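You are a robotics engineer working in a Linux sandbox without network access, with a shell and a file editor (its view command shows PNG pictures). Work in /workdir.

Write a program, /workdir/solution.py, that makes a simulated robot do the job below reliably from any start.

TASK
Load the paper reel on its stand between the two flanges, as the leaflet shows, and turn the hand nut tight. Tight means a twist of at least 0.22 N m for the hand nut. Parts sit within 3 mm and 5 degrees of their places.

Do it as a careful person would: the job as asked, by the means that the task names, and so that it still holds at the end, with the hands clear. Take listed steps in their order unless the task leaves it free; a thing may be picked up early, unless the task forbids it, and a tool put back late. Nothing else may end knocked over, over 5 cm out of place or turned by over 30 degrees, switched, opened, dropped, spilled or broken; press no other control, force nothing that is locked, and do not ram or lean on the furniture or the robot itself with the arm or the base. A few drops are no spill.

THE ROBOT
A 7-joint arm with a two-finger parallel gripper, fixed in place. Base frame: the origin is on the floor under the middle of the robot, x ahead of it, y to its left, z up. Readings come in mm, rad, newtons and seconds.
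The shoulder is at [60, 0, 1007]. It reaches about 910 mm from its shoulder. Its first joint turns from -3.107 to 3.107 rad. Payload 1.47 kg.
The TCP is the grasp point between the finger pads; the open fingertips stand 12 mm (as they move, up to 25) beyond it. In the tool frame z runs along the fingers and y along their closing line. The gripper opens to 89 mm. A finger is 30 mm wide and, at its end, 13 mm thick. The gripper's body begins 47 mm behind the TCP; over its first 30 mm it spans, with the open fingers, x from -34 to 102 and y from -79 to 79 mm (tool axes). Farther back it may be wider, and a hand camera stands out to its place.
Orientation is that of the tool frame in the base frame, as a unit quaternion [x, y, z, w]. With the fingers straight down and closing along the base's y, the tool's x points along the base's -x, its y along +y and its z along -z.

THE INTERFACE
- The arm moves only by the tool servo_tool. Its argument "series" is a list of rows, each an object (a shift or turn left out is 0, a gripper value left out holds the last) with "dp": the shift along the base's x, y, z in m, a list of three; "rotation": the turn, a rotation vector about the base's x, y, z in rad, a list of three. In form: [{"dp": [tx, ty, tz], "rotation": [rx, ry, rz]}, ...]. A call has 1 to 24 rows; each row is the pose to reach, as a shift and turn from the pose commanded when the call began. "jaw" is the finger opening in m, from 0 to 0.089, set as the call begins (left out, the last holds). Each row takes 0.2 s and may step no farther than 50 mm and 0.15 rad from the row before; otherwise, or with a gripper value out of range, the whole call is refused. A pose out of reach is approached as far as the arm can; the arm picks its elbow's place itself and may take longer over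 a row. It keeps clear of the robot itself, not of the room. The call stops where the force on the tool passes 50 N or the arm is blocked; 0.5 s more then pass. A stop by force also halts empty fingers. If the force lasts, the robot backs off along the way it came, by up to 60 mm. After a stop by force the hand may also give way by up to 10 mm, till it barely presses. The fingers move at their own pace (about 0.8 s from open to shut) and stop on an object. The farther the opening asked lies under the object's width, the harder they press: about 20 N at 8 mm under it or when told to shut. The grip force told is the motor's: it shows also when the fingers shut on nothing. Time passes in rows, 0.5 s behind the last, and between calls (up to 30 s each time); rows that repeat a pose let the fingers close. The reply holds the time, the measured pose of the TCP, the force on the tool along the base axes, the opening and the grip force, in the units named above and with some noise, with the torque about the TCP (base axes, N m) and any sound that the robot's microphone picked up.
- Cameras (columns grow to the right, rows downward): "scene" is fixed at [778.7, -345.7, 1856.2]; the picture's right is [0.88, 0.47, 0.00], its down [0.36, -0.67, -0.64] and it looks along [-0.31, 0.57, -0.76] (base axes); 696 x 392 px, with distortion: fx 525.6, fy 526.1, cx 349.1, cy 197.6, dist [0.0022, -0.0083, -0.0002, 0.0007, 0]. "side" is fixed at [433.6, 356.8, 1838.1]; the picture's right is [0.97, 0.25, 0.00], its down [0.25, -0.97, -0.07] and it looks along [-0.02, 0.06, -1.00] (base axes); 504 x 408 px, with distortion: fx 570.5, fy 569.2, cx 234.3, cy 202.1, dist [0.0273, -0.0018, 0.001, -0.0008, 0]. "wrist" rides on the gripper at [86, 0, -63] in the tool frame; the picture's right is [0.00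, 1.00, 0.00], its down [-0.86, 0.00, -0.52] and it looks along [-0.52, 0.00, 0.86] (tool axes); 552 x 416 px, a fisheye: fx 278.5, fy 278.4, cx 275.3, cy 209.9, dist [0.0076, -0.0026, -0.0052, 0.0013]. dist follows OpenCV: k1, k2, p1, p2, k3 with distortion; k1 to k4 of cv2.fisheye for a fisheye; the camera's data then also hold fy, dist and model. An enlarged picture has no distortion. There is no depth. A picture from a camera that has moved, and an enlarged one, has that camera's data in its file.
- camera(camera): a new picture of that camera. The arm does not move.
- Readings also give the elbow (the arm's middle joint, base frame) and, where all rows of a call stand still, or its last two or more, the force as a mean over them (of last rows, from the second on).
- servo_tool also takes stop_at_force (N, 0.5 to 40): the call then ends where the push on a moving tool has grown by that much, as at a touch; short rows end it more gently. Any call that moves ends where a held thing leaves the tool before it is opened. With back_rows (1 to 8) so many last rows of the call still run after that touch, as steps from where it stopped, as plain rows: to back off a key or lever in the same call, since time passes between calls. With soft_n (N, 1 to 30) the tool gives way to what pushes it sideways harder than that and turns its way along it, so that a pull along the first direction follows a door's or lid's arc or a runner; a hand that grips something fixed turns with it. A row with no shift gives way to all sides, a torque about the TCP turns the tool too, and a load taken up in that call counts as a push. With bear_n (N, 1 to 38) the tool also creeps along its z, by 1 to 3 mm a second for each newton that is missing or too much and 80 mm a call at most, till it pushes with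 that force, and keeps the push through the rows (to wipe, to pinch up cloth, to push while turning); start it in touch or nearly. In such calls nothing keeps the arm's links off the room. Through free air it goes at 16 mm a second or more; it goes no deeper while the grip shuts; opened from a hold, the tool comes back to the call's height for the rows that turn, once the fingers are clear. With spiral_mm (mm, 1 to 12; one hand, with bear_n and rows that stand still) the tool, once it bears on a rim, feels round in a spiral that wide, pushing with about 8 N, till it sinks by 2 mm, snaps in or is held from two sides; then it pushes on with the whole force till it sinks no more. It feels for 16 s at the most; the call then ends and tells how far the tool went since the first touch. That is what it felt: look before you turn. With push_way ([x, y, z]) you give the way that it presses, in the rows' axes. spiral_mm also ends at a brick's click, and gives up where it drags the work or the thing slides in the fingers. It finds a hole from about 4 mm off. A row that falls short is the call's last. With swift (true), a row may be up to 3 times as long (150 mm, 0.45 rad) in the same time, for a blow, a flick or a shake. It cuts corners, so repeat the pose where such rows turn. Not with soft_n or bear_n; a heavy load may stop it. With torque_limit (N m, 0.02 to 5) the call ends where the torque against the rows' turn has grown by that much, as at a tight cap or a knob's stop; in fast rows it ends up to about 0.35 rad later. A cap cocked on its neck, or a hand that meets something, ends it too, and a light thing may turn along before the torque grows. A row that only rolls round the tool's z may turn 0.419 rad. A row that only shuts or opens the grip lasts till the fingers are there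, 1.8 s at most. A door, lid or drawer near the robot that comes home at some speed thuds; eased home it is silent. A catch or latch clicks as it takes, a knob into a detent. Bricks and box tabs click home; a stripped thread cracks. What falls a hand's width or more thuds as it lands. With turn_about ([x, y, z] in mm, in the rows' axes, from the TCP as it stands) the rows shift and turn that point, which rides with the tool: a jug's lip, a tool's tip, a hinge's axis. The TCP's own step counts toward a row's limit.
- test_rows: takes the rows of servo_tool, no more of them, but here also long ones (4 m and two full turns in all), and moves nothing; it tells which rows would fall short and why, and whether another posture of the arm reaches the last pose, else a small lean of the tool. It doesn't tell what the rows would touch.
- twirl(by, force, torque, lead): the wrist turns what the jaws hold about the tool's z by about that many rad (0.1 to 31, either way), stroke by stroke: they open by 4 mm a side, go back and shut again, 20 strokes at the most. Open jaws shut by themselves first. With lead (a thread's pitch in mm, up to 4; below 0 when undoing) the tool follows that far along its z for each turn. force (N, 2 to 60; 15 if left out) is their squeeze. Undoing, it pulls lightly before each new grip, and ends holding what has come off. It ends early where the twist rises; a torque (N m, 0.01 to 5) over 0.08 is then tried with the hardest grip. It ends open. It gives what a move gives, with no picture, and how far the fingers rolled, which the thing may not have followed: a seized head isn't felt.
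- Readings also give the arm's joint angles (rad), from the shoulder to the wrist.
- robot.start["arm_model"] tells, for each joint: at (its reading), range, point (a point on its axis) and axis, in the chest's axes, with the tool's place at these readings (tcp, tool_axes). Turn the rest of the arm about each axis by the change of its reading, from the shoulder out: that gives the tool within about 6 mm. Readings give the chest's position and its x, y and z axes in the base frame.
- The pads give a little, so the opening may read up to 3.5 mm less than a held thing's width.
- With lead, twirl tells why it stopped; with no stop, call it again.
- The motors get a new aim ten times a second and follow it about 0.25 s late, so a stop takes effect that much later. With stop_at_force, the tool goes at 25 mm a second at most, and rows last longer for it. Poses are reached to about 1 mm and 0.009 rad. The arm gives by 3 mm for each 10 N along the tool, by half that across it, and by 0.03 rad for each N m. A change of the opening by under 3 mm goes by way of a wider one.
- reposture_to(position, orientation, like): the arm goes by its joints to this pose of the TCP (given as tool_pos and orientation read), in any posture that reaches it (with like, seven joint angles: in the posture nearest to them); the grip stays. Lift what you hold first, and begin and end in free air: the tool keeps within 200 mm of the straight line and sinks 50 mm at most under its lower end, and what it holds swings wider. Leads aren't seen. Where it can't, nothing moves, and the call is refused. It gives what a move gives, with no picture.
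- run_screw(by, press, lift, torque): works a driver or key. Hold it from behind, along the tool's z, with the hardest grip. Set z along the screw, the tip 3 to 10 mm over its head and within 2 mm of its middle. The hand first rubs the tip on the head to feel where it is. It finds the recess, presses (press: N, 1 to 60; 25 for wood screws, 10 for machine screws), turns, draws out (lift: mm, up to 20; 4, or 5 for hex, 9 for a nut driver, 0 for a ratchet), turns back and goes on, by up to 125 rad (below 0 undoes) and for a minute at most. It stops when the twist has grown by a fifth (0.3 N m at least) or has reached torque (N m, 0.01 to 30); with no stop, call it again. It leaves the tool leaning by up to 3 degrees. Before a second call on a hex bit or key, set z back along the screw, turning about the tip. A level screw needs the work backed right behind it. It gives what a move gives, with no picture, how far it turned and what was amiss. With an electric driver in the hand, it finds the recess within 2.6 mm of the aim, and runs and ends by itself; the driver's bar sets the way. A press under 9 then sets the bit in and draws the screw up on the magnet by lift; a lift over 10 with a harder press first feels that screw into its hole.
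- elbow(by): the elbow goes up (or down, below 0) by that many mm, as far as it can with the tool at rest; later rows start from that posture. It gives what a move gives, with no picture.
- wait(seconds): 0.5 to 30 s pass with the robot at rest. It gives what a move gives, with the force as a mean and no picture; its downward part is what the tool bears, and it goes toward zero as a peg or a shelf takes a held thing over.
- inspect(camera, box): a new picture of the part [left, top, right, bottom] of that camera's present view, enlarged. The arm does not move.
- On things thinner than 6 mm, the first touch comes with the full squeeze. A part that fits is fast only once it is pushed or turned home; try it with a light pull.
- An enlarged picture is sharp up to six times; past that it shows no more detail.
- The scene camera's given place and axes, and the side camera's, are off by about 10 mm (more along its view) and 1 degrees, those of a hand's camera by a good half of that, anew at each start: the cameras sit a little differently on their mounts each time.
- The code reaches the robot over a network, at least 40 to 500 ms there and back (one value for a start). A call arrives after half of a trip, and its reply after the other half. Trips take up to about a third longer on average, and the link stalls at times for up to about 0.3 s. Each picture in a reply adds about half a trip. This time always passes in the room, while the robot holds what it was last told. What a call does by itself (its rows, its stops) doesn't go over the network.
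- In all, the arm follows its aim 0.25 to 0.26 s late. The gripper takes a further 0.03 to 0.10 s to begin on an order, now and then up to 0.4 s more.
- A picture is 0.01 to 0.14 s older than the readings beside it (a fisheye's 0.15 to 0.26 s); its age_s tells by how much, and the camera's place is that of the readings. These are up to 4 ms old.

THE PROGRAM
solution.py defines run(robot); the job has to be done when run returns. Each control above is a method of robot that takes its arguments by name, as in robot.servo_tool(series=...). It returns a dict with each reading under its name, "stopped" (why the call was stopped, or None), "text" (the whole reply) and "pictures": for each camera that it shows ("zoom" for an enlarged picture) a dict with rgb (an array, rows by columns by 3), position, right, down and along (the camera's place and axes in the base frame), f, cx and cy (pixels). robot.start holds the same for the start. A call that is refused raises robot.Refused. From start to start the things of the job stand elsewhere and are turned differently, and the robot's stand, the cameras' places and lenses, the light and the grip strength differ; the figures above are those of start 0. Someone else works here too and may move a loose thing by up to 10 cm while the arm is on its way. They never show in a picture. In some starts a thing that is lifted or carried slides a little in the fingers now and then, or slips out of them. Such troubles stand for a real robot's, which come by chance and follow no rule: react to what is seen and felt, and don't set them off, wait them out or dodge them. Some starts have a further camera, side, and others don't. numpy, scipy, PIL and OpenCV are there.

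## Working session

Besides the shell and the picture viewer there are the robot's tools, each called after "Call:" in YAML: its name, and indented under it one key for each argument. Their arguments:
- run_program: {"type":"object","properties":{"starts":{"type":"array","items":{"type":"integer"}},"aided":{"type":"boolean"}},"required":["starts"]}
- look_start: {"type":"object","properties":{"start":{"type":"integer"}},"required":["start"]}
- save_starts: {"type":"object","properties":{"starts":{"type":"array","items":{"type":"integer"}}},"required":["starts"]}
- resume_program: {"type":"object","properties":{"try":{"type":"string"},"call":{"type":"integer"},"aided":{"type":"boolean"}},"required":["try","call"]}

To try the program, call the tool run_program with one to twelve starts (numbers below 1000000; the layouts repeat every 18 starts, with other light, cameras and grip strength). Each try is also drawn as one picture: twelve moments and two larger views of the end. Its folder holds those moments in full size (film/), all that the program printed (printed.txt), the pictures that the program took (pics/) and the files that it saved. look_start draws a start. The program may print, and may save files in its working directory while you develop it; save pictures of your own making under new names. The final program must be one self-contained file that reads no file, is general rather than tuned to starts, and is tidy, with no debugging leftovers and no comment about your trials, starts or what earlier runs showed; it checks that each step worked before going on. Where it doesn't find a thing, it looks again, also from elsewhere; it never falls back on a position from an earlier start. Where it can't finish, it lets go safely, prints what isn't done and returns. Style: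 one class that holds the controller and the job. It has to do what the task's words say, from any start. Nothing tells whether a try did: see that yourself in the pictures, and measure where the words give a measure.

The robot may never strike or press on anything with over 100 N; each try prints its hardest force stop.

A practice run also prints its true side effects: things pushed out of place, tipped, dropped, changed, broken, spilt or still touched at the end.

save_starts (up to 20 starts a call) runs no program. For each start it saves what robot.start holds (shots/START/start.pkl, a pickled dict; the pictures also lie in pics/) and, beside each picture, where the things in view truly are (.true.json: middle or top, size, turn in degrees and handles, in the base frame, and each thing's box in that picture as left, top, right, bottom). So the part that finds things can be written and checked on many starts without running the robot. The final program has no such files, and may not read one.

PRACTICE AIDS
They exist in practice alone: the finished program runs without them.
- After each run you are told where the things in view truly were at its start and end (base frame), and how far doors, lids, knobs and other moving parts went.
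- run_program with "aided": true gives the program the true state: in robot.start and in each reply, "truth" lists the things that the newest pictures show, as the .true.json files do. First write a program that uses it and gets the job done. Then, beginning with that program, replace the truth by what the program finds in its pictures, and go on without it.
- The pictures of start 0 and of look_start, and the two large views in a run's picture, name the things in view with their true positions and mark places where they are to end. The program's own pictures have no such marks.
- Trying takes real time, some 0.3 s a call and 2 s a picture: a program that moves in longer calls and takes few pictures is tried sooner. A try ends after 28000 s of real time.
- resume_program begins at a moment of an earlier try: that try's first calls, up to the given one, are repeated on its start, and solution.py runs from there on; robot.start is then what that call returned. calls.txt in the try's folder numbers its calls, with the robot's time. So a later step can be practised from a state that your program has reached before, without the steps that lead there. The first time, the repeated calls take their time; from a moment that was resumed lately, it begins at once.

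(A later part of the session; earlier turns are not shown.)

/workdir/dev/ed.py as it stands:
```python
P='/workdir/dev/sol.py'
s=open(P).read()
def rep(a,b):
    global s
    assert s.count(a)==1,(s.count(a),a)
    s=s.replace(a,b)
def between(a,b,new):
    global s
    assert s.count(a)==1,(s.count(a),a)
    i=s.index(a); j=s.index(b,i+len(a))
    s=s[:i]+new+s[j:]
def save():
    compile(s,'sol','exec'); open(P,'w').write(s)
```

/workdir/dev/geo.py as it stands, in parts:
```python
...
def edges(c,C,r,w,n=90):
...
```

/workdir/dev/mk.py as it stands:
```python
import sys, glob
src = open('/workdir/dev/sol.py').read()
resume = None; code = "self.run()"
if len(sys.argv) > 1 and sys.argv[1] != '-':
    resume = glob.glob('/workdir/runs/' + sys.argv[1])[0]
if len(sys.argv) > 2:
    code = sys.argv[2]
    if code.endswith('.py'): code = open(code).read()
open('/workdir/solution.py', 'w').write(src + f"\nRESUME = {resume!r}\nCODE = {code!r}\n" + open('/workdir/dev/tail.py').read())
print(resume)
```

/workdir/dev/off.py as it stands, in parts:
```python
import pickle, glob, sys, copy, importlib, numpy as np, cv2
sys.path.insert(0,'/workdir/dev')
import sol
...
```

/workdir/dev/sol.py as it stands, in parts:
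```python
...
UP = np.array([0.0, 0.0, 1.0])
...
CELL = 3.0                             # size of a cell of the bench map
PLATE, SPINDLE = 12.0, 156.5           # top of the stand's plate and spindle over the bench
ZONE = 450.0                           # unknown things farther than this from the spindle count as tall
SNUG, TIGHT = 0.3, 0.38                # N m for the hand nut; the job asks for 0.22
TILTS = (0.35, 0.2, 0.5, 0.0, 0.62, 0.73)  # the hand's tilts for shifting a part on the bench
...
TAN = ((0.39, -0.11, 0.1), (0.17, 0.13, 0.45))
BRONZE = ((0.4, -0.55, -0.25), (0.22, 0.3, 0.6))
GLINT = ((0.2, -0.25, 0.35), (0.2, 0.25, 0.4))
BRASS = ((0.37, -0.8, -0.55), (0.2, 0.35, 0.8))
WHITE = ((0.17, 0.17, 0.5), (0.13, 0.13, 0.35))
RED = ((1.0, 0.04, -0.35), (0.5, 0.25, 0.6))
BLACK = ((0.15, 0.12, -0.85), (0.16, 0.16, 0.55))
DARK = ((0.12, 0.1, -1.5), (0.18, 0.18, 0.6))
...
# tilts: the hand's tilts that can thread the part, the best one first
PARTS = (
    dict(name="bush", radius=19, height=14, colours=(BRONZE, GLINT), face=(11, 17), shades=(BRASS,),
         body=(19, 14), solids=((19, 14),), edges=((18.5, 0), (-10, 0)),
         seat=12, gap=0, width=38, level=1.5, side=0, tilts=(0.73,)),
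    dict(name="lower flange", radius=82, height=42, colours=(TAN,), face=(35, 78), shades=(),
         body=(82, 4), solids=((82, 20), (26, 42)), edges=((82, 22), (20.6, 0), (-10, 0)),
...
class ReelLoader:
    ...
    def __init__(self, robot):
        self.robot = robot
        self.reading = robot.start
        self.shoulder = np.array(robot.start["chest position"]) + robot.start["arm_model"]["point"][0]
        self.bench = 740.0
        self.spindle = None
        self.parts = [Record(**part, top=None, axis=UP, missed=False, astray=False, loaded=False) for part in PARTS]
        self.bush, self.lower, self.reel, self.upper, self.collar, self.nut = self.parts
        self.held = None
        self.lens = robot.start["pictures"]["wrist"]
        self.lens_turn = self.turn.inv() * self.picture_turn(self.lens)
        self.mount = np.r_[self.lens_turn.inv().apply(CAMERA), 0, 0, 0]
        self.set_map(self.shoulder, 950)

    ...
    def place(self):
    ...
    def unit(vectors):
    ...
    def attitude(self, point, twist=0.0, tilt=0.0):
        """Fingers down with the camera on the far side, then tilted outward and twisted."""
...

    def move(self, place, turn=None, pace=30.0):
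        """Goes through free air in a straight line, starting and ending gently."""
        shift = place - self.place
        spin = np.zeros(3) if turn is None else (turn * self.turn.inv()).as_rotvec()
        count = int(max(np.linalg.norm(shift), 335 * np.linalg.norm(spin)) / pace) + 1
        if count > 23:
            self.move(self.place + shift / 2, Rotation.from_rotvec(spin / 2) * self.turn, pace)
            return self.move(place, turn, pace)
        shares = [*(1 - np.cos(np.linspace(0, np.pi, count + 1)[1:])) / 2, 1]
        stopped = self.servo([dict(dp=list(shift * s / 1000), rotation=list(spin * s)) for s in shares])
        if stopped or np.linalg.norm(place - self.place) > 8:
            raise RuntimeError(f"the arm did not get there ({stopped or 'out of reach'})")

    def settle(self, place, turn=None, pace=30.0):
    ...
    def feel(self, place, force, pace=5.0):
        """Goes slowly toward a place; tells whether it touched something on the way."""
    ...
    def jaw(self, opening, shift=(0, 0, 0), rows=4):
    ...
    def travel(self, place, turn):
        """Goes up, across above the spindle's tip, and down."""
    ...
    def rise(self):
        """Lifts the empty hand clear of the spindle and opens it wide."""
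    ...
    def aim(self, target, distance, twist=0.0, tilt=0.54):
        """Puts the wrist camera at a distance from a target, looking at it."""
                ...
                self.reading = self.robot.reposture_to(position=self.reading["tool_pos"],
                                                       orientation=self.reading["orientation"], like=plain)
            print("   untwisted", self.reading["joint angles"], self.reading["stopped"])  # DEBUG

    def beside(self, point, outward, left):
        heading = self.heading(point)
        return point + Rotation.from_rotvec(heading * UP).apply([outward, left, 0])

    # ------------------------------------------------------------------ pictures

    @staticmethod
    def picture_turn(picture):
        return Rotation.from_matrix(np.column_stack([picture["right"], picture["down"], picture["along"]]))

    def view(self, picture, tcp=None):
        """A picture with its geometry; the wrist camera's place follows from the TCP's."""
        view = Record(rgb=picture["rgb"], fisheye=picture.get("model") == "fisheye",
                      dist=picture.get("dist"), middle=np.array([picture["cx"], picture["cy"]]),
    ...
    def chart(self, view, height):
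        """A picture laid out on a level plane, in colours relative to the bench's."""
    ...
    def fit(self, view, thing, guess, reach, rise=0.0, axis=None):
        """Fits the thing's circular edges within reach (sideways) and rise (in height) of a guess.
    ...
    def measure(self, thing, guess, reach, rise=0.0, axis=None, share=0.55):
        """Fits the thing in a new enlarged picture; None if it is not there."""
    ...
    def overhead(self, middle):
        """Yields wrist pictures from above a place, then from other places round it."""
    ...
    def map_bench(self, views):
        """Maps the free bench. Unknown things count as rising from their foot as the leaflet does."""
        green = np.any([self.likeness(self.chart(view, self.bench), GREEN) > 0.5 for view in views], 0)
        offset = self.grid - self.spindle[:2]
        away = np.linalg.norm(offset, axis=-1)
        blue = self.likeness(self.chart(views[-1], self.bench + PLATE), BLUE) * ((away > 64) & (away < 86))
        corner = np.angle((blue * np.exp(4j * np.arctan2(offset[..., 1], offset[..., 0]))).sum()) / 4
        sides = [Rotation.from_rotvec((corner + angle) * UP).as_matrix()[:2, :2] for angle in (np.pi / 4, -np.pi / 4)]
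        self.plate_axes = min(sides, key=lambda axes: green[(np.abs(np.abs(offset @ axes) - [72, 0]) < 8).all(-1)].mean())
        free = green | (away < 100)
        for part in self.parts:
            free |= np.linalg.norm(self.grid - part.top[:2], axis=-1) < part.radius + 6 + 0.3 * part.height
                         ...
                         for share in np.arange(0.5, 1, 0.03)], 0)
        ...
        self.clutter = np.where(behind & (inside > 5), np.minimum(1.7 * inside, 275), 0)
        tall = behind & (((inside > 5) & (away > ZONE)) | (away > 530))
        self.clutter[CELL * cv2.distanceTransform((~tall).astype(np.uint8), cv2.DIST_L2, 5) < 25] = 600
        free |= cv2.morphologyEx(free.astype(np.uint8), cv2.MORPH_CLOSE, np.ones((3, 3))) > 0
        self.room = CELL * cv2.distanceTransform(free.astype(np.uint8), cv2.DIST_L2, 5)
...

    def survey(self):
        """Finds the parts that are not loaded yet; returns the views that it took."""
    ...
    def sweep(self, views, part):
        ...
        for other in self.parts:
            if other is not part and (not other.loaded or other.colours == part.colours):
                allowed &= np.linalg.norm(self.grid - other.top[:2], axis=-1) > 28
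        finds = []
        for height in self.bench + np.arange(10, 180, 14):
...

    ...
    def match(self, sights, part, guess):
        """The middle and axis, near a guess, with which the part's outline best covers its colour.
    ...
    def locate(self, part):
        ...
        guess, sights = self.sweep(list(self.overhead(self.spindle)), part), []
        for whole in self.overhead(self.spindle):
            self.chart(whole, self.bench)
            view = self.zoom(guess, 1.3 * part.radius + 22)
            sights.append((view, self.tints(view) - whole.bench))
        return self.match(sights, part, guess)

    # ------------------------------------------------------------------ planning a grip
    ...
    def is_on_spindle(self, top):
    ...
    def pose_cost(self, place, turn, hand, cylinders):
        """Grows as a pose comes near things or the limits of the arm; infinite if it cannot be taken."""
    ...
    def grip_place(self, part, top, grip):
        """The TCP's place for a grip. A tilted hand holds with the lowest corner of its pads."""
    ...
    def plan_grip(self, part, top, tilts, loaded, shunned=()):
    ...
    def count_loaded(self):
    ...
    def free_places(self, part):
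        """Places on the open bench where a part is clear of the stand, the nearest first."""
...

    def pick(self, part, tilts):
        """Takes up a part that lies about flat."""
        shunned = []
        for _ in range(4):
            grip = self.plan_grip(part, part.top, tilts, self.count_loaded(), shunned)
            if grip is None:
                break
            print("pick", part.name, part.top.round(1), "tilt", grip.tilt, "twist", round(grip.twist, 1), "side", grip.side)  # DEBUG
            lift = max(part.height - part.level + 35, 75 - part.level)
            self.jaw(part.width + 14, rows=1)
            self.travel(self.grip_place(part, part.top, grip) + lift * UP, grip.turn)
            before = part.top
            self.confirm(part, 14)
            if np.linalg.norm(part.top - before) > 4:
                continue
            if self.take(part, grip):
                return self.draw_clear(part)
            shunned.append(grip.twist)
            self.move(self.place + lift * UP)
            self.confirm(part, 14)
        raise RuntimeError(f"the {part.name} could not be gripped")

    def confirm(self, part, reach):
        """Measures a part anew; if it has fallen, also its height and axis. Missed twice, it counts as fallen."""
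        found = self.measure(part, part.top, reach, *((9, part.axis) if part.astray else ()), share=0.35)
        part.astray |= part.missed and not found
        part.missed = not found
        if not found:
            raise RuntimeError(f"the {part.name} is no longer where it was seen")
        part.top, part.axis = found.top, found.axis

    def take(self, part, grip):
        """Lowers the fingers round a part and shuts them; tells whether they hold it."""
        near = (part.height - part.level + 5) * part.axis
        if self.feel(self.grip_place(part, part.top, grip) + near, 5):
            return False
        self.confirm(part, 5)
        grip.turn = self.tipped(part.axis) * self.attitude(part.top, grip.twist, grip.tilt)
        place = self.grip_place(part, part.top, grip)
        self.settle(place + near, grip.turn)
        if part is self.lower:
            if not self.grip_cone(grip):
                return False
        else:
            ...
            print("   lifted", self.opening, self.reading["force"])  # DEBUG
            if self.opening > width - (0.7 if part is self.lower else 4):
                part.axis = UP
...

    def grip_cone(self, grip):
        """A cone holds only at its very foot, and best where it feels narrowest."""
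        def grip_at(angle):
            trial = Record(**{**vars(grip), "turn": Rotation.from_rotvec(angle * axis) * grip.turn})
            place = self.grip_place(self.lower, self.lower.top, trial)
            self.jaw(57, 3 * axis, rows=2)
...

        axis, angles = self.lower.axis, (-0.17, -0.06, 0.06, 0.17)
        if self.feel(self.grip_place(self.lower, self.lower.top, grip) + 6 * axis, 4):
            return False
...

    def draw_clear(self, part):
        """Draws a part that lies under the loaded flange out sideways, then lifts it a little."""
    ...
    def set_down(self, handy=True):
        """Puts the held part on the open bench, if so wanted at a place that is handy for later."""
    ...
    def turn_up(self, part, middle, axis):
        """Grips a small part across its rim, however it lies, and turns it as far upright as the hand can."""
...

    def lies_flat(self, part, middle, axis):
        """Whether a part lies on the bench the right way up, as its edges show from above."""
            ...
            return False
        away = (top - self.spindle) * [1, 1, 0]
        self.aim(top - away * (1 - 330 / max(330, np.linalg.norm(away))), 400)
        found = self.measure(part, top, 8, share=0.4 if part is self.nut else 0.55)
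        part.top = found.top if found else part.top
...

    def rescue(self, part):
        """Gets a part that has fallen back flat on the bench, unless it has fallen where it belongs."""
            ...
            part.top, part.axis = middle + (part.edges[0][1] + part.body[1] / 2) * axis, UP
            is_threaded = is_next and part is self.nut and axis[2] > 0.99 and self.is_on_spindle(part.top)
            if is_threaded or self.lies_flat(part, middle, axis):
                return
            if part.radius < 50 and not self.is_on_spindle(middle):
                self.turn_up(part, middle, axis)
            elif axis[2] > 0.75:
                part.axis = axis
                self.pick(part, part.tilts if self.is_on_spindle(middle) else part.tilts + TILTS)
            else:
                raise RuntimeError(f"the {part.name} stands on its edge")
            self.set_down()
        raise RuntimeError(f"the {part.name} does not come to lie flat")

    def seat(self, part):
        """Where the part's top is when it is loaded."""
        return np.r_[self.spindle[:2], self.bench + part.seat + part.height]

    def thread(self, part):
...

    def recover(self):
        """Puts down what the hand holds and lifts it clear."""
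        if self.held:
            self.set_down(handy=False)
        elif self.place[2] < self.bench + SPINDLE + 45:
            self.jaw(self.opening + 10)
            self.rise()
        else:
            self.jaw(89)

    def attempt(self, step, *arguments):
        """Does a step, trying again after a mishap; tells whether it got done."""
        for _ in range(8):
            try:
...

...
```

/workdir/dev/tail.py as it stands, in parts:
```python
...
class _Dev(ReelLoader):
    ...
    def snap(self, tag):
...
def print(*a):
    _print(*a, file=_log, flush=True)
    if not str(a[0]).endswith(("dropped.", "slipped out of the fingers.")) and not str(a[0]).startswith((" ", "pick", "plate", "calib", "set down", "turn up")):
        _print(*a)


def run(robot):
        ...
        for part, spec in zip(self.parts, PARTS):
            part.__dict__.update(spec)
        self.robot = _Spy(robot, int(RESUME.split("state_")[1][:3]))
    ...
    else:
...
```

View /workdir/runs/031_start337/film/09_190s.png

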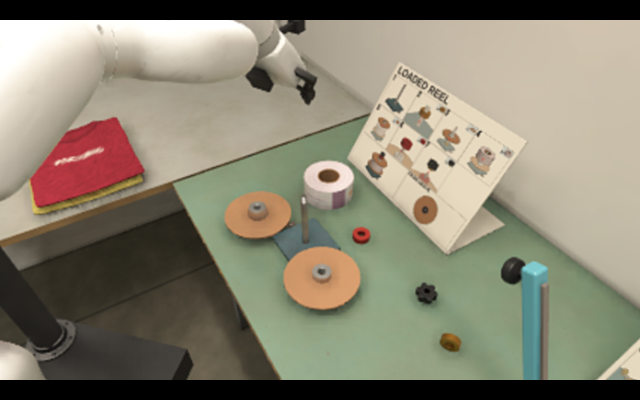

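```bash
cd /workdir; cp dev/sol.py dev/sol_v2.py; cat > /tmp/e1.py <<'E'
import sys; sys.path.insert(0,'/workdir/dev')
import ed
from ed import rep, between, save
rep('''ZONE = 450.0                           # unknown things farther than this from the spindle count as tall
''','''ZONE = 415.0                           # the hand keeps this near the spindle, clear of the next workplace
''')
rep('''        tall = behind & (((inside > 5) & (away > ZONE)) | (away > 530))
        self.clutter[CELL * cv2.distanceTransform((~tall).astype(np.uint8), cv2.DIST_L2, 5) < 25] = 600
''','''        self.clutter[behind & (away > ZONE)] = 600
''')
# move retry
rep('''    def move(self, place, turn=None, pace=30.0):
        """Goes through free air in a straight line, starting and ending gently."""''','''    def move(self, place, turn=None, pace=30.0, again=True):
        """Goes through free air in a straight line, starting and ending gently."""''')
rep('''        if stopped or np.linalg.norm(place - self.place) > 8:
            raise RuntimeError(f"the arm did not get there ({stopped or 'out of reach'})")
''','''        if not stopped and np.linalg.norm(place - self.place) < 8:
            return
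        if stopped or not again or np.linalg.norm(self.reading["force"]) > 8:
            raise RuntimeError(f"the arm did not get there ({stopped or 'it fell short'})")
        self.move(place, turn, pace, again=False)
''')
rep('''            self.move(self.place + shift / 2, Rotation.from_rotvec(spin / 2) * self.turn, pace)
            return self.move(place, turn, pace)
''','''            self.move(self.place + shift / 2, Rotation.from_rotvec(spin / 2) * self.turn, pace)
            self.move(place, turn, pace)
            return
''')
# sweep
rep('''            if other is not part and (not other.loaded or other.colours == part.colours):
                allowed &= np.linalg.norm(self.grid - other.top[:2], axis=-1) > 28
''','''            is_alike = other.colours == part.colours
            if other is not part and (is_alike or not other.loaded):
                allowed &= np.linalg.norm(self.grid - other.top[:2], axis=-1) > (75 if is_alike and not other.loaded else 28)
''')
rep('''        for whole in self.overhead(self.spindle):
            self.chart(whole, self.bench)
''','''        for whole in self.overhead(self.drawn_in(guess, 170)):
            self.chart(whole, self.bench)
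''')
rep('''        away = (top - self.spindle) * [1, 1, 0]
        self.aim(top - away * (1 - 330 / max(330, np.linalg.norm(away))), 400)
''','''        self.aim(self.drawn_in(top, 300), 400)
''')
rep('''    # ------------------------------------------------------------------ pictures
''','''    def drawn_in(self, point, limit):
        """The nearest point that is within a limit of the spindle's axis."""
        away = (point - self.spindle) * [1, 1, 0]
        return point - away * (1 - limit / max(limit, np.linalg.norm(away)))

    # ------------------------------------------------------------------ pictures
''')
# confirm / shunned
between('''    def pick(self, part, tilts):''','''    def take(self, part, grip):''','''    def pick(self, part, tilts):
        """Takes up a part that lies about flat. A twist of the hand that has failed is not tried again."""
        for _ in range(4):
            grip = self.plan_grip(part, part.top, tilts, self.count_loaded(), part.shunned)
            if grip is None:
                part.shunned = ()
                break
            print("pick", part.name, part.top.round(1), "tilt", grip.tilt, "twist", round(grip.twist, 1), "side", grip.side)  # DEBUG
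            lift = max(part.height - part.level + 35, 75 - part.level)
            self.jaw(part.width + 14, rows=1)
            self.travel(self.grip_place(part, part.top, grip) + lift * UP, grip.turn)
            before = part.top
            self.confirm(part)
            if np.linalg.norm(part.top - before) > 4:
                continue
            if self.take(part, grip):
                part.shunned = ()
                self.draw_clear(part)
                return
            part.shunned += (grip.twist,)
            self.move(self.place + lift * UP)
            self.confirm(part)
        raise RuntimeError(f"the {part.name} could not be gripped")

    def refresh(self, part, reach):
        """Measures a part anew; if it has fallen, also its height and axis. Tells whether it was seen."""
        found = self.measure(part, part.top, reach, *((9, part.axis) if part.astray else ()), share=0.35)
        if found:
            part.top, part.axis = found.top, found.axis
        return found is not None

    def confirm(self, part):
        """Checks that a part is still there. Missed twice, it counts as fallen."""
        is_there = self.refresh(part, 14)
        part.astray |= part.missed and not is_there
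        part.missed = not is_there
        if not is_there:
            raise RuntimeError(f"the {part.name} is no longer where it was seen")

''')
rep("        self.confirm(part, 5)\n","        self.refresh(part, 5)\n")
rep('''[Record(**part, top=None, axis=UP, missed=False, astray=False, loaded=False) for part in PARTS]''',
'''[Record(**part, top=None, axis=UP, shunned=(), missed=False, astray=False, loaded=False)
                      for part in PARTS]''')
# recover
between('''    def recover(self):''','''    def attempt(''','''    def recover(self):
        """Puts down what the hand holds and takes the hand to the free air over the spindle."""
        if self.held:
            self.set_down(handy=False)
        elif self.place[2] < self.bench + SPINDLE + 45:
            self.jaw(self.opening + 10)
            self.rise()
        else:
            self.jaw(89)
        if self.spindle is not None:
            self.travel(self.drawn_in(self.place, 200), self.attitude(self.spindle, 0, 0.35))

''')
save()
E
python3 /tmp/e1.py && grep -n "confirm(" dev/sol.py; sed -n 1,60p dev/off.py
```

```text
807:            self.confirm(part)
816:            self.confirm(part)
826:    def confirm(self, part):
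import pickle, glob, sys, copy, importlib, numpy as np, cv2
sys.path.insert(0,'/workdir/dev')
import sol
from types import SimpleNamespace as Record
np.set_printoptions(suppress=True, precision=2, linewidth=200)
def fits(run):
    out=[]
    for n,v,thing,guess,a,k,found,place,turn,held in pickle.load(open(glob.glob(f'/workdir/runs/{run}/fits.pkl')[0],'rb')):
        v.rgb=cv2.imdecode(v.rgb,1)
        out.append(Record(n=n,view=v,thing=thing,guess=guess,a=a,k=k,found=found,place=place,turn=turn,held=held,name=getattr(thing,'name','rim' if thing.radius>50 else 'tip')))
    return out
S=sol.ReelLoader.__new__(sol.ReelLoader)
def draw(f, found=None, thing=None, scale=1):
    found=found or f.found; thing=thing or f.thing
    im=np.ascontiguousarray(f.view.rgb[:,:,::-1]); 
    im=cv2.resize(im,None,fx=scale,fy=scale,interpolation=cv2.INTER_CUBIC)
    for p in S.project(f.view,S.rings(thing,found.top,found.axis))[::2]:
        cv2.circle(im,tuple(np.rint(((p+.5)*scale-.5)*16).astype(int).tolist()),12,(255,0,255),-1,cv2.LINE_AA,4)
    cv2.putText(im,f"{f.n} {f.name} {found.share:.2f}",(5,18),0,0.6,(255,255,255),2)
    return im
def sheet(ims,out,cols=3,w=500):
    cells=[]
    for im in ims:
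        s=min(w/im.shape[1],w*0.8/im.shape[0]); r=cv2.resize(im,None,fx=s,fy=s,interpolation=cv2.INTER_AREA)
        c=np.zeros((int(w*0.8)+1,w+1,3),np.uint8); c[:r.shape[0],:r.shape[1]]=r; cells.append(c)
    while len(cells)%cols: cells.append(np.zeros_like(cells[0]))
    cv2.imwrite(out,np.vstack([np.hstack(cells[i:i+cols]) for i in range(0,len(cells),cols)]))
```

```bash
cd /workdir; cat > /tmp/e2.py <<'E'
import sys; sys.path.insert(0,'/workdir/dev')
import ed
from ed import rep, between, save
between('''PARTS = (''','''STAND = ''','''CONE_UP = dict(cone_up=True, solids=((82, 20), (26, 42)), edges=((82, 22), (20.6, 0), (-10, 0)), width=50, level=20)
CONE_DOWN = dict(cone_up=False, solids=((82, 26), (20, 42)), edges=((82, 16), (20.1, 0), (-10, 0)), width=40, level=28.5)
FLANGE = dict(radius=82, height=42, colours=(TAN,), face=(35, 78), body=(82, 4))
PARTS = (
    dict(name="bush", radius=19, height=14, colours=(BRONZE, GLINT), face=(11, 17), shades=(BRASS,),
         body=(19, 14), solids=((19, 14),), edges=((18.5, 0), (-10, 0)),
         seat=12, width=38, level=1.5, tilts=(0.73,)),
    dict(name="lower flange", **FLANGE, **CONE_UP, seat=26, tilts=(0.73,)),
    dict(name="reel", radius=64, height=60, colours=(WHITE,), face=(33, 60),
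         body=(64, 60), solids=((64, 60),), edges=((64, 0), (-28.9, 0)),
         seat=46, gap=16, width=43, level=33, side=42.5, tilts=(0.35, 0.5, 0.2, 0.0)),
    dict(name="upper flange", **FLANGE, **CONE_DOWN, seat=84, tilts=(0.5, 0.35, 0.62, 0.2, 0.73, 0.0)),
    dict(name="brake collar", radius=21, height=16, colours=(RED,), face=(11, 19),
         body=(21, 16), solids=((21, 16),), edges=((20.5, 0), (-10, 0)),
         seat=126, width=42, level=1.5, tilts=(0.0, 0.2, 0.35, 0.5, 0.62, 0.73)),
    dict(name="hand nut", radius=23, height=24, colours=(BLACK,), face=(7, 17), shades=(DARK, BRASS),
         body=(21.5, 16), solids=((23, 24),), edges=((15.5, 0), (-6.6, 0)),
         seat=142, gap=9.5, width=44, level=2.5, tilts=(0.35, 0.2, 0.5, 0.62, 0.73, 0.0)),
)
DEFAULTS = dict(shades=(), gap=0, side=0, cone_up=False,
                top=None, axis=UP, shunned=(), missed=False, astray=False, loaded=False)
''')
rep('''[Record(**part, top=None, axis=UP, shunned=(), missed=False, astray=False, loaded=False)
                      for part in PARTS]''','''[Record(**{**DEFAULTS, **part}) for part in PARTS]''')
rep('''        return self.match(sights, part, guess)
''','''        middle, axis = self.match(sights, part, guess)
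        if part in (self.lower, self.upper):
            vars(part).update(self.flange_side([view for view, _ in sights], middle, axis))
        return middle, axis

    def flange_side(self, views, middle, axis):
        """Which way up a flange lies: the shape whose edges fit the views better."""
        def share(shape):
            top = middle + (shape["edges"][0][1] + 2) * axis
            value = np.mean([self.fit(view, Record(**shape), top, 5, 4, axis).share for view in views])
            print("   side", shape["cone_up"], round(value, 2))  # DEBUG
            return value

        return max(CONE_UP, CONE_DOWN, key=share)
''')
rep('''        if part is self.lower:
            if not self.grip_cone(grip):''','''        if part.cone_up:
            if not self.grip_cone(part, grip):''')
rep("(0.7 if part is self.lower else 4)","(0.7 if part.cone_up else 4)")
rep("def grip_cone(self, grip):","def grip_cone(self, flange, grip):")
rep("self.grip_place(self.lower, self.lower.top, trial)","self.grip_place(flange, flange.top, trial)")
rep("axis, angles = self.lower.axis,","axis, angles = flange.axis,")
rep("self.grip_place(self.lower, self.lower.top, grip)","self.grip_place(flange, flange.top, grip)")
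rep('''    def lies_flat(self, part, middle, axis):''','''    def turn_over(self, flange):
        """Stands a flange on its rim, leaning toward the hand, and backs away so that it sinks over."""
        self.pick(flange, (0.73,))
        hand = self.hand(flange.width + 20)
        for top, twist in product(self.free_places(flange), (-1.5, 1.5, -1.2, 1.2, -1.8, 1.8)):
            turn = self.attitude(top, twist, -1.1)
            axis = turn.apply(self.held.axis)
            back, upward = self.unit(axis * [1, 1, 0]), self.unit(UP - axis[2] * axis)
            middle = np.r_[top[:2], self.bench] + flange.radius * (upward - back)
            place = middle + flange.edges[0][1] * axis - turn.apply(self.held.offset)
            cylinders = self.cylinders(flange, top, self.count_loaded())
            if all(self.pose_cost(pose, turn, hand, cylinders) < 2 for pose in (place, place + 130 * back + 50 * UP)):
                break
        else:
            raise RuntimeError(f"there is no room to turn the {flange.name} over")
        print("turn over", top.round(0), twist, axis.round(2))  # DEBUG
        self.travel(place + 190 * UP, self.attitude(top, twist, 0.73))
        self.held.sound = False
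        self.move(place + 190 * UP, turn, pace=20)
        self.move(place + 25 * UP, pace=15)
        self.feel(place - 12 * UP, 3, pace=4)
        self.held = None
        self.jaw(flange.width + 20, rows=6)
        self.move(place + 130 * back + 50 * UP, pace=8)
        self.move(self.place + 170 * UP)
        self.move(self.place, self.attitude(top, twist))
        self.jaw(89)

    def lies_flat(self, part, middle, axis):''')
between('''            is_threaded = is_next and''','''        raise RuntimeError(f"the {part.name} does not come to lie flat")''','''            is_threaded = is_next and part is self.nut and axis[2] > 0.99 and self.is_on_spindle(part.top)
            is_upside_down = part.cone_up != (part is self.lower)
            if is_threaded or (not is_upside_down and self.lies_flat(part, middle, axis)):
                return
            if part.radius < 50 and not self.is_on_spindle(middle):
                self.turn_up(part, middle, axis)
            elif axis[2] < 0.6:
                raise RuntimeError(f"the {part.name} stands on its edge")
            elif is_upside_down:
                part.axis = axis
                self.turn_over(part)
            else:
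                part.axis = axis
                self.pick(part, part.tilts if self.is_on_spindle(middle) else part.tilts + TILTS)
            if self.held:
                self.set_down()
''')
save()
E
python3 /tmp/e2.py; grep -n "part in (self.lower" dev/sol.py
sed -i 's/if part in (self.lower, self.upper):/if part is self.lower or part is self.upper:/' dev/sol.py
sed -i 's/part.__dict__.update(spec)/part.__dict__.update({**DEFAULTS, **vars(part), **spec})/; s/"set down", "turn up"/"set down", "turn up", "turn over"/' dev/tail.py
cat > /tmp/flip.py <<'E'
self.attempt(self.explore)
part = self.lower if int(self.spindle[0] * 10) % 2 else self.upper
print("flipping", part.name)
self.turn_over(part)
part.astray = True
self.snap("flipped")
self.rescue(part)
print("rescued", part.top, part.cone_up)
E
python3 dev/mk.py - /tmp/flip.py
```

```text
633:        if part in (self.lower, self.upper):
None
```

Call:
run_program:
  starts: [338,339,340,341]

```text
start 338: the program crashed; ended at 131 s after 83 calls; force stops 0; side effects: none; picture: runs/032_start338/film.png
truly, at the start (base frame, mm): bronze bush middle [314.0, 304.0, 747.0], turned 29.0 degrees; hardboard flange middle [268.0, 469.0, 761.0], turned 138.0 degrees; paper reel middle [382.0, 600.0, 770.0], turned 39.0 degrees; hardboard flange middle [481.0, 242.0, 761.0], turned -56.0 degrees; brake collar middle [605.0, 358.0, 748.0], turned 104.0 degrees; hand nut middle [623.0, 458.0, 752.0], turned 138.0 degrees
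truly, at the end (base frame, mm): bronze bush middle [314.0, 304.0, 747.0], turned 29.0 degrees; hardboard flange middle [294.0, 437.0, 761.0], turned -88.0 degrees; paper reel middle [382.0, 600.0, 770.0], turned 39.0 degrees; hardboard flange middle [481.0, 242.0, 761.0], turned -56.0 degrees; brake collar middle [605.0, 358.0, 748.0], turned 104.0 degrees; hand nut middle [623.0, 458.0, 752.0], turned 138.0 degrees
flipping lower flange
Traceback (most recent call last):
  File "solution.py", line 1266, in run
    exec(CODE, globals(), dict(self=self))
    ~~~~^^^^^^^^^^^^^^^^^^^^^^^^^^^^^^^^^^
  File "<string>", line 4, in <module>
  File "solution.py", line 1001, in turn_over
    self.move(place + 190 * UP, turn, pace=20)
    ~~~~~~~~~^^^^^^^^^^^^^^^^^^^^^^^^^^^^^^^^^
  File "solution.py", line 136, in move
    self.move(place, turn, pace)
    ~~~~~~~~~^^^^^^^^^^^^^^^^^^^
  File "solution.py", line 139, in move
    stopped = self.servo([dict(dp=list(shift * s / 1000), rotation=list(spin * s)) for s in shares])
  File "solution.py", line 126, in servo
    raise RuntimeError(f"the {part.name} slipped out of the fingers")
RuntimeError: the lower flange slipped out of the fingers

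start 339: the program crashed; ended at 97 s after 79 calls; force stops 0; side effects: none; picture: runs/032_start339/film.png
truly, at the start (base frame, mm): bronze bush middle [635.0, 424.0, 747.0], turned 36.0 degrees; hardboard flange middle [168.0, 430.0, 761.0], turned 48.0 degrees; paper reel middle [242.0, 660.0, 770.0], turned 106.0 degrees; hardboard flange middle [391.0, 308.0, 761.0], turned -44.0 degrees; brake collar middle [594.0, 287.0, 748.0], turned -1.0 degrees; hand nut middle [519.0, 361.0, 752.0], turned 115.0 degrees
truly, at the end (base frame, mm): bronze bush middle [635.0, 424.0, 747.0], turned 36.0 degrees; hardboard flange middle [188.0, 516.0, 761.0], turned 46.0 degrees; paper reel middle [242.0, 660.0, 770.0], turned 106.0 degrees; hardboard flange middle [391.0, 308.0, 761.0], turned -44.0 degrees; brake collar middle [594.0, 287.0, 748.0], turned -1.0 degrees; hand nut middle [519.0, 361.0, 752.0], turned 115.0 degrees; leaflet middle [491.0, 700.0, 873.0], turned -44.0 degrees
flipping lower flange
Traceback (most recent call last):
  File "solution.py", line 1266, in run
    exec(CODE, globals(), dict(self=self))
    ~~~~^^^^^^^^^^^^^^^^^^^^^^^^^^^^^^^^^^
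  File "<string>", line 4, in <module>
  File "solution.py", line 985, in turn_over
    self.pick(flange, (0.73,))
    ~~~~~~~~~^^^^^^^^^^^^^^^^^
  File "solution.py", line 1239, in method
    return getattr(ReelLoader, name)(self, *a, **k)
           ~~~~~~~~~~~~~~~~~~~~~~~~~^^^^^^^^^^^^^^^
  File "solution.py", line 829, in pick
    self.confirm(part)
    ~~~~~~~~~~~~^^^^^^
  File "solution.py", line 845, in confirm
    raise RuntimeError(f"the {part.name} is no longer where it was seen")
RuntimeError: the lower flange is no longer where it was seen

start 340: the program crashed; ended at 115 s after 72 calls; force stops 0; side effects: none; picture: runs/032_start340/film.png
truly, at the start (base frame, mm): bronze bush middle [627.0, 197.0, 747.0], turned -136.0 degrees; hardboard flange middle [256.0, 435.0, 761.0], turned -8.0 degrees; paper reel middle [475.0, 553.0, 770.0], turned -4.0 degrees; hardboard flange middle [471.0, 262.0, 761.0], turned -43.0 degrees; brake collar middle [587.0, 442.0, 748.0], turned 121.0 degrees; hand nut middle [579.0, 340.0, 752.0], turned 175.0 degrees
truly, at the end (base frame, mm): bronze bush middle [627.0, 197.0, 747.0], turned -136.0 degrees; hardboard flange middle [256.0, 435.0, 761.0], turned -8.0 degrees; paper reel middle [475.0, 553.0, 770.0], turned -4.0 degrees; hardboard flange middle [505.0, 208.0, 761.0], turned -21.0 degrees; brake collar middle [587.0, 442.0, 748.0], turned 121.0 degrees; hand nut middle [579.0, 340.0, 752.0], turned 175.0 degrees; new element middle [714.0, -28.0, 756.0], turned -45.0 degrees; burnt element middle [788.0, 11.0, 742.0], turned -43.0 degrees
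flipping upper flange
Traceback (most recent call last):
  File "solution.py", line 1266, in run
    exec(CODE, globals(), dict(self=self))
    ~~~~^^^^^^^^^^^^^^^^^^^^^^^^^^^^^^^^^^
  File "<string>", line 4, in <module>
  File "solution.py", line 1006, in turn_over
    self.move(place + 130 * back + 50 * UP, pace=8)
    ~~~~~~~~~^^^^^^^^^^^^^^^^^^^^^^^^^^^^^^^^^^^^^^
  File "solution.py", line 144, in move
    self.move(place, turn, pace, again=False)
    ~~~~~~~~~^^^^^^^^^^^^^^^^^^^^^^^^^^^^^^^^
  File "solution.py", line 143, in move
    raise RuntimeError(f"the arm did not get there ({stopped or 'it fell short'})")
RuntimeError: the arm did not get there (it fell short)

start 341: the program crashed; ended at 65 s after 49 calls; force stops 0; side effects: none; picture: runs/032_start341/film.png
truly, at the start (base frame, mm): bronze bush middle [295.0, 329.0, 747.0], turned 84.0 degrees; hardboard flange middle [160.0, 506.0, 761.0], turned 125.0 degrees; paper reel middle [249.0, 683.0, 770.0], turned 56.0 degrees; hardboard flange middle [480.0, 288.0, 761.0], turned -30.0 degrees; brake collar middle [345.0, 573.0, 748.0], turned 151.0 degrees; hand nut middle [570.0, 425.0, 752.0], turned -33.0 degrees
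truly, at the end (base frame, mm): bronze bush middle [295.0, 329.0, 747.0], turned 84.0 degrees; hardboard flange middle [160.0, 506.0, 761.0], turned 125.0 degrees; paper reel middle [249.0, 683.0, 770.0], turned 56.0 degrees; hardboard flange middle [480.0, 288.0, 761.0], turned -30.0 degrees; brake collar middle [345.0, 573.0, 748.0], turned 151.0 degrees; hand nut middle [570.0, 425.0, 752.0], turned -33.0 degrees
flipping lower flange
Traceback (most recent call last):
  File "solution.py", line 1266, in run
    exec(CODE, globals(), dict(self=self))
    ~~~~^^^^^^^^^^^^^^^^^^^^^^^^^^^^^^^^^^
  File "<string>", line 4, in <module>
  File "solution.py", line 985, in turn_over
    self.pick(flange, (0.73,))
    ~~~~~~~~~^^^^^^^^^^^^^^^^^
  File "solution.py", line 1239, in method
    return getattr(ReelLoader, name)(self, *a, **k)
           ~~~~~~~~~~~~~~~~~~~~~~~~~^^^^^^^^^^^^^^^
  File "solution.py", line 818, in pick
    self.travel(self.grip_place(part, part.top, grip) + lift * UP, grip.turn)
    ~~~~~~~~~~~^^^^^^^^^^^^^^^^^^^^^^^^^^^^^^^^^^^^^^^^^^^^^^^^^^^^^^^^^^^^^^
  File "solution.py", line 185, in travel
    self.move(over, turn, pace)
    ~~~~~~~~~^^^^^^^^^^^^^^^^^^
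  File "solution.py", line 143, in move
    raise RuntimeError(f"the arm did not get there ({stopped or 'it fell short'})")
RuntimeError: the arm did not get there (stopped in row 11: the arm was blocked (arm near the robot's body); the commanded pose is now the measured one)
```

```bash
cd /workdir; for s in 338 340 341; do echo == $s; tail -12 runs/032_start$s/log.txt; tail -7 runs/032_start$s/trace.txt; done
```

```text
== 338
pick lower flange [267.9 468.4 781.9] tilt 0.73 twist -0.6 side 0
   measure lower flange [-0.11  0.29  0.  ] [0. 0.] 0.93
   measure lower flange [ 0.14  0.25 -0.01] [0. 0.] 0.95
   cone -0.17 50.2 [-0.4 -0.6  0.4]
   cone -0.06 50.1 [-0.4  0.7  0.5]
   cone 0.06 49.0 [ 0.2 -0.   0.3]
   cone 0.17 49.5 [0.3 0.1 0.2]
   cone 0.06 48.9 [-0.3  0.9  0.4]
   grip 48.9 27.9 [-0.1  0.6  0.4] [0.4, 0.5, 2.1]
   lifted 48.9 [0.7, -0.3, -2.4]
turn over [238. 454. 782.] 1.8 [-0.96  0.14 -0.26]
   measure lower flange [0.65 1.86 0.15] [0.001 0.003] 0.94
76 servo_tool t=107.1 p=[263.9, 466.2, 791.1] F=[0.7, -0.3, -2.4] w=48.9 g=27.7 q=[0.574, 0.377, 0.665, 2.342, -1.894, 0.595, 2.262]   
77 servo_tool t=108.8 p=[262.9, 466.8, 816.5] F=[-0.5, -0.3, -1.9] w=48.9 g=28.2 q=[0.555, 0.293, 0.681, 2.356, -1.794, 0.548, 2.183]   
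78 servo_tool t=111.3 p=[263.9, 466.3, 966.1] F=[-0.8, -0.2, -2.5] w=48.9 g=28.1 q=[0.552, -0.178, 0.654, 2.419, -0.885, 0.379, 1.377]   
80 servo_tool t=116.9 p=[266.1, 457.3, 986.9] F=[0.0, 0.8, -2.5] w=48.9 g=27.5 q=[2.211, -0.461, -1.134, 2.438, 0.229, 0.374, -0.988]   
81 servo_tool t=121.9 p=[270.9, 449.0, 1006.8] F=[0.1, -1.1, -0.9] w=47.2 g=27.4 q=[3.023, -0.841, -1.738, 1.602, -0.103, 1.506, -1.714]   
82 servo_tool t=126.0 p=[271.1, 447.5, 1006.9] F=[0.5, 0.8, -1.2] w=47.2 g=27.4 q=[2.953, -0.281, -1.611, 1.892, -0.487, 1.257, -1.506]   
83 servo_tool t=131.1 p=[270.1, 448.6, 1007.2] F=[0.2, -0.1, -0.2] w=0.1 g=21.9 q=[2.428, 0.208, -0.927, 2.063, -0.991, 1.288, -1.023]  stopped in row 17: the held thing left the tool; the commanded pose is now the measured one 
== 340
plate -45.4 [420.2 420.6 896.9] 740.4
flipping upper flange
  [49] pick_upper flange t=56.5 q=[0.323, -0.305, 0.492, 2.192, 0.236, 0.689, -0.166]
pick upper flange [470.4 261.5 782.4] tilt 0.73 twist -0.6 side 0
   untwist [-0.506, -0.506, 1.183, 2.574, -0.155, 0.216, 0.939]
   untwisted [0.819, -0.183, -0.134, 2.477, -1.147, 0.529, 1.649] None
   measure upper flange [-0.17  0.29 -0.  ] [-0.  0.] 0.96
   measure upper flange [ 0.13  0.08 -0.  ] [-0.  0.] 0.95
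   grip 38.0 27.2 [-0.4  0.4 -0.6] [0.5, -0.8, 0.4]
   lifted 38.0 [0.2, -1.0, -2.2]
turn over [475. 226. 782.] 1.8 [-0.64  0.72 -0.26]
   measure upper flange [ 1.34  0.56 -0.3 ] [-0.004  0.007] 0.86
66 servo_tool t=99.1 p=[494.0, 202.7, 1008.1] F=[-0.5, -0.4, -1.5] w=38.0 g=27.9 q=[2.243, -0.691, -1.358, 1.911, -0.857, 1.497, -1.23]   
67 servo_tool t=103.1 p=[494.9, 203.4, 1008.6] F=[-0.7, 0.3, -2.6] w=38.0 g=27.2 q=[2.808, -0.332, -1.791, 2.072, -1.295, 1.691, -0.867]   
68 servo_tool t=106.4 p=[495.8, 203.6, 843.0] F=[0.3, 0.5, -1.3] w=38.0 g=27.2 q=[3.018, -0.833, -1.986, 2.115, -1.618, 1.861, -0.532]   
69 servo_tool t=108.6 p=[495.0, 202.3, 820.7] F=[-0.6, 0.3, -2.0] w=38.0 g=27.7 q=[3.025, -0.906, -2.0, 2.114, -1.669, 1.887, -0.499]  stopped in row 8: the force on the tool changed by as much as was asked; the commanded pose now lies on the row's line, as far along as the tool got stop_at_force=3
70 servo_tool t=110.9 p=[494.9, 202.4, 820.9] F=[0.0, -0.2, 0.8] w=59.9 g=0.2 q=[3.025, -0.906, -2.0, 2.114, -1.669, 1.888, -0.501]   jaw=0.06
71 servo_tool t=113.5 p=[446.2, 257.1, 847.7] F=[0.4, 0.4, 0.1] w=59.9 g=0.1 q=[3.06, -1.477, -1.59, 2.061, -1.986, 2.522, -0.564]   
72 servo_tool t=114.5 p=[445.4, 257.3, 848.2] F=[-0.5, 0.3, 0.0] w=59.9 g=0.2 q=[3.06, -1.559, -1.552, 2.073, -2.08, 2.597, -0.609]   
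== 341
   measure  [ 0.37 -0.02  1.23] [0. 0.] 0.99
   measure reel [1.27 3.76 0.  ] [ 0. -0.] 0.98
   measure upper flange [-4.06 -4.77  0.  ] [ 0. -0.] 0.32
   measure upper flange [-1.82 -6.76 -0.  ] [ 0. -0.] 0.84
   measure  [ 0.25 -0.34 -0.77] [0. 0.] 0.85
   measure brake collar [ 1.13 -0.79 -0.  ] [-0. -0.] 0.83
   measure hand nut [ 3.69 -2.23  0.  ] [0. 0.] 0.6
   measure bush [-0.68 -2.03 -0.  ] [-0. -0.] 0.74
plate -44.8 [314.8 456.4 897.1] 740.6
flipping lower flange
  [47] pick_lower flange t=58.8 q=[0.389, -0.543, 0.323, 2.396, 0.3, 0.737, -0.23]
pick lower flange [158.8 506.4 782.6] tilt 0.73 twist -0.6 side 0
30 servo_tool t=47.8 p=[297.6, 419.8, 984.0] F=[-0.6, 0.1, 0.7] w=88.6 g=0.1 q=[0.553, -0.309, 0.511, 2.487, 0.344, 0.405, -0.248]   
32 servo_tool t=49.3 p=[292.4, 417.6, 949.8] F=[-1.1, 0.2, -0.1] w=88.6 g=0.0 q=[0.569, -0.255, 0.525, 2.552, 0.36, 0.286, -0.264]   
33 servo_tool t=50.3 p=[293.3, 418.3, 949.0] F=[-0.5, 0.4, 0.8] w=88.6 g=0.1 q=[0.567, -0.25, 0.527, 2.55, 0.356, 0.283, -0.262]   
35 servo_tool t=52.5 p=[295.9, 420.5, 1081.3] F=[0.3, 0.2, -0.8] w=88.6 g=0.0 q=[0.518, -0.424, 0.476, 2.286, 0.333, 0.714, -0.244]   
45 servo_tool t=58.8 p=[379.1, 308.5, 1081.7] F=[0.2, 0.2, 0.5] w=88.6 g=0.0 q=[0.389, -0.543, 0.323, 2.396, 0.3, 0.737, -0.23]   
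48 servo_tool t=62.0 p=[379.0, 308.8, 1081.7] F=[0.0, -0.3, -0.1] w=64.1 g=0.1 q=[0.389, -0.543, 0.323, 2.396, 0.3, 0.737, -0.229]   jaw=0.064
49 servo_tool t=65.2 p=[168.2, 491.2, 956.2] F=[0.8, 0.4, -0.2] w=64.1 g=0.1 q=[0.216, -0.4, 1.199, 2.484, -0.298, 0.258, 0.993]  stopped in row 11: the arm was blocked (arm near the robot's body); the commanded pose is now the measured one 
```

View /workdir/runs/032_start340/film.png

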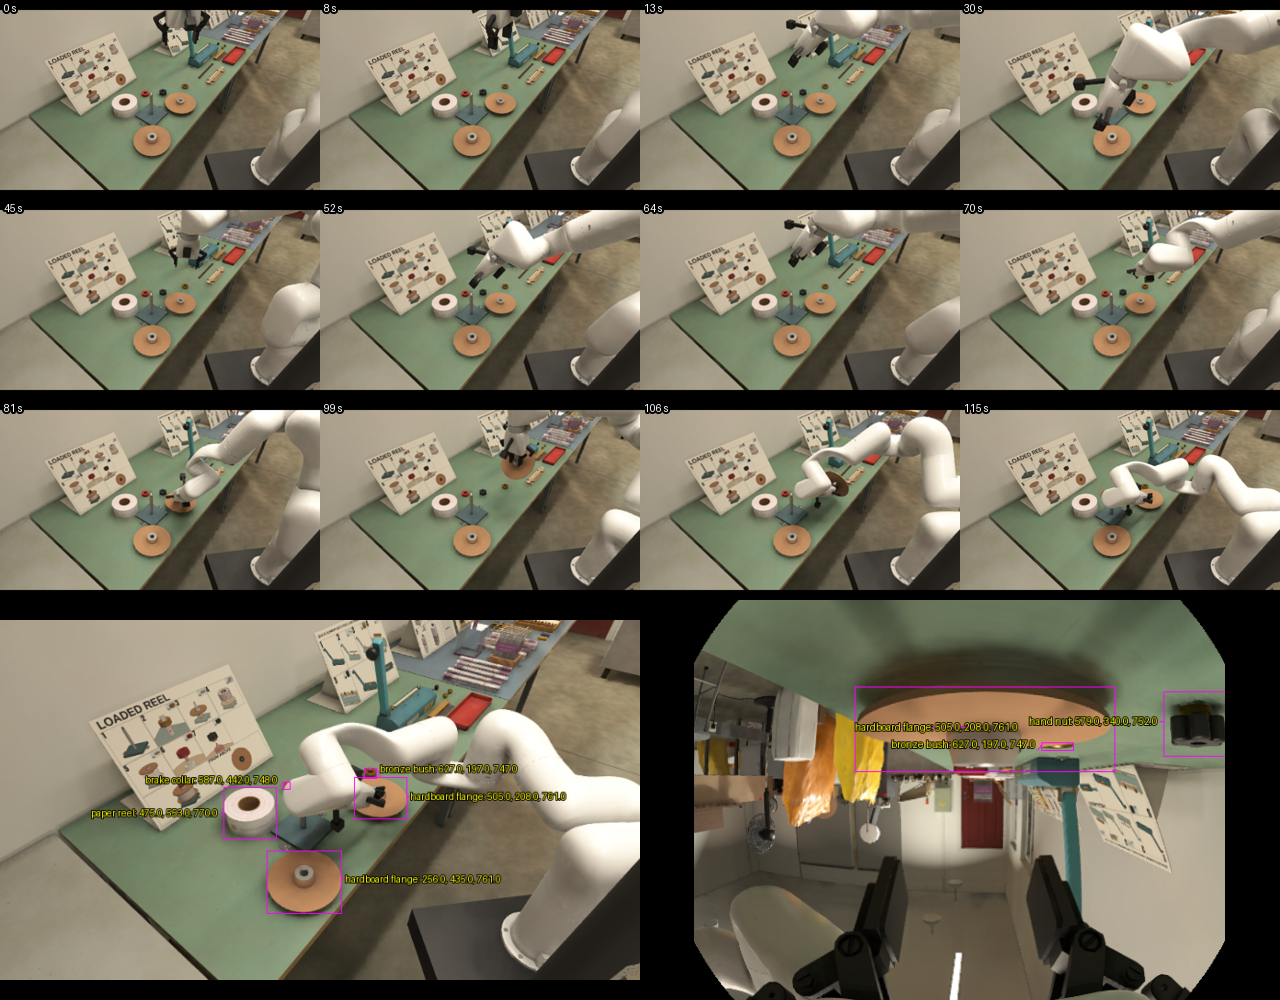

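```bash
cd /workdir; cat > /tmp/e3.py <<'E'
import sys; sys.path.insert(0,'/workdir/dev')
import ed
from ed import rep, between, save
between('''    def untwist(self):''','''    def beside(''','''    def reposture(self, turn, if_swung=False):
        """Turns the hand on the spot with elbow and wrist in their plain posture."""
        joints, heading = self.reading["joint angles"], self.heading(self.place)
        outward, left, _ = (Rotation.from_rotvec(-heading * UP) * turn).apply(UP)
        roll = np.arctan2(left, 0.85 - outward)
        if not if_swung or abs(joints[2]) > 1.1 or abs(joints[4] - roll) > 0.5 or joints[5] < 0.1:
            plain = [heading, 0, 0, 2.2, roll, 0.7, -roll - self.twist(self.place, turn)]
            self.reading = self.robot.reposture_to(position=self.reading["tool_pos"], like=plain,
                                                   orientation=turn.as_quat().tolist())
            print("   reposture", joints, self.reading["joint angles"], self.reading["stopped"])  # DEBUG

    def untwist(self):
        """Brings elbow and wrist back if they have swung far."""
        with suppress(self.robot.Refused):
            self.reposture(self.turn, if_swung=True)

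''')
rep('''        if self.spindle is not None:
            self.travel(self.drawn_in''','''        self.untwist()
        if self.spindle is not None:
            self.travel(self.drawn_in''')
between('''    def turn_over(self, flange):''','''    def lies_flat(''','''    def turn_over(self, flange):
        """Stands a flange on its rim, leaning toward the hand, and backs away so that it sinks over."""
        self.pick(flange, (0.73,))
        hand, plans = self.hand(flange.width + 20), []
        cylinders = self.cylinders(flange, flange.top, self.count_loaded())
        for top, twist in product(self.free_places(flange)[:25], (-1.8, -1.5, -1.2, 1.2, 1.5, 1.8)):
            turn = self.attitude(top, twist, -1.1)
            axis = turn.apply(self.held.axis)
            back, upward = self.unit(axis * [1, 1, 0]), self.unit(UP - axis[2] * axis)
            middle = np.r_[top[:2], self.bench] + flange.radius * (upward - back)
            place = middle + flange.edges[0][1] * axis - turn.apply(self.held.offset)
            way = (place, place + 110 * back + 70 * UP)
            plans.append((sum(self.pose_cost(point, turn, hand, cylinders) for point in way), *way, turn))
        cost, place, away, turn = min(plans, key=lambda plan: plan[0], default=[np.inf] * 4)
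        if not np.isfinite(cost):
            raise RuntimeError(f"there is no room to turn the {flange.name} over")
        print("turn over", place.round(0), round(self.twist(place, turn), 1), round(cost, 1))  # DEBUG
        self.travel(place + 210 * UP, self.attitude(place, 0, 0.5))
        self.held.sound = False
        self.reposture(turn)
        self.move(place + 25 * UP, pace=15)
        self.feel(place - 12 * UP, 3, pace=4)
        self.held = None
        self.jaw(flange.width + 20, rows=6)
        self.move(away, pace=8)
        self.move(away + 150 * UP)
        self.reposture(self.attitude(self.place))
        self.jaw(89)

''')
save()
E
python3 /tmp/e3.py
cat > /tmp/flip.py <<'E'
self.attempt(self.explore)
part = self.lower if int(self.spindle[0] * 10) % 2 else self.upper
print("flipping", part.name)
def flip(part=part, self=self):
    self.survey()
    self.turn_over(part)
for _ in range(3):
    try:
        flip()
        break
    except RuntimeError as e:
        print("flip failed", e)
        self.recover()
        if "slipped" in str(e): break
part.astray = True
self.snap("flipped")
self.attempt(self.rescue, part)
print("rescued", part.top, part.cone_up)
E
python3 dev/mk.py - /tmp/flip.py
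```

```text
None
```

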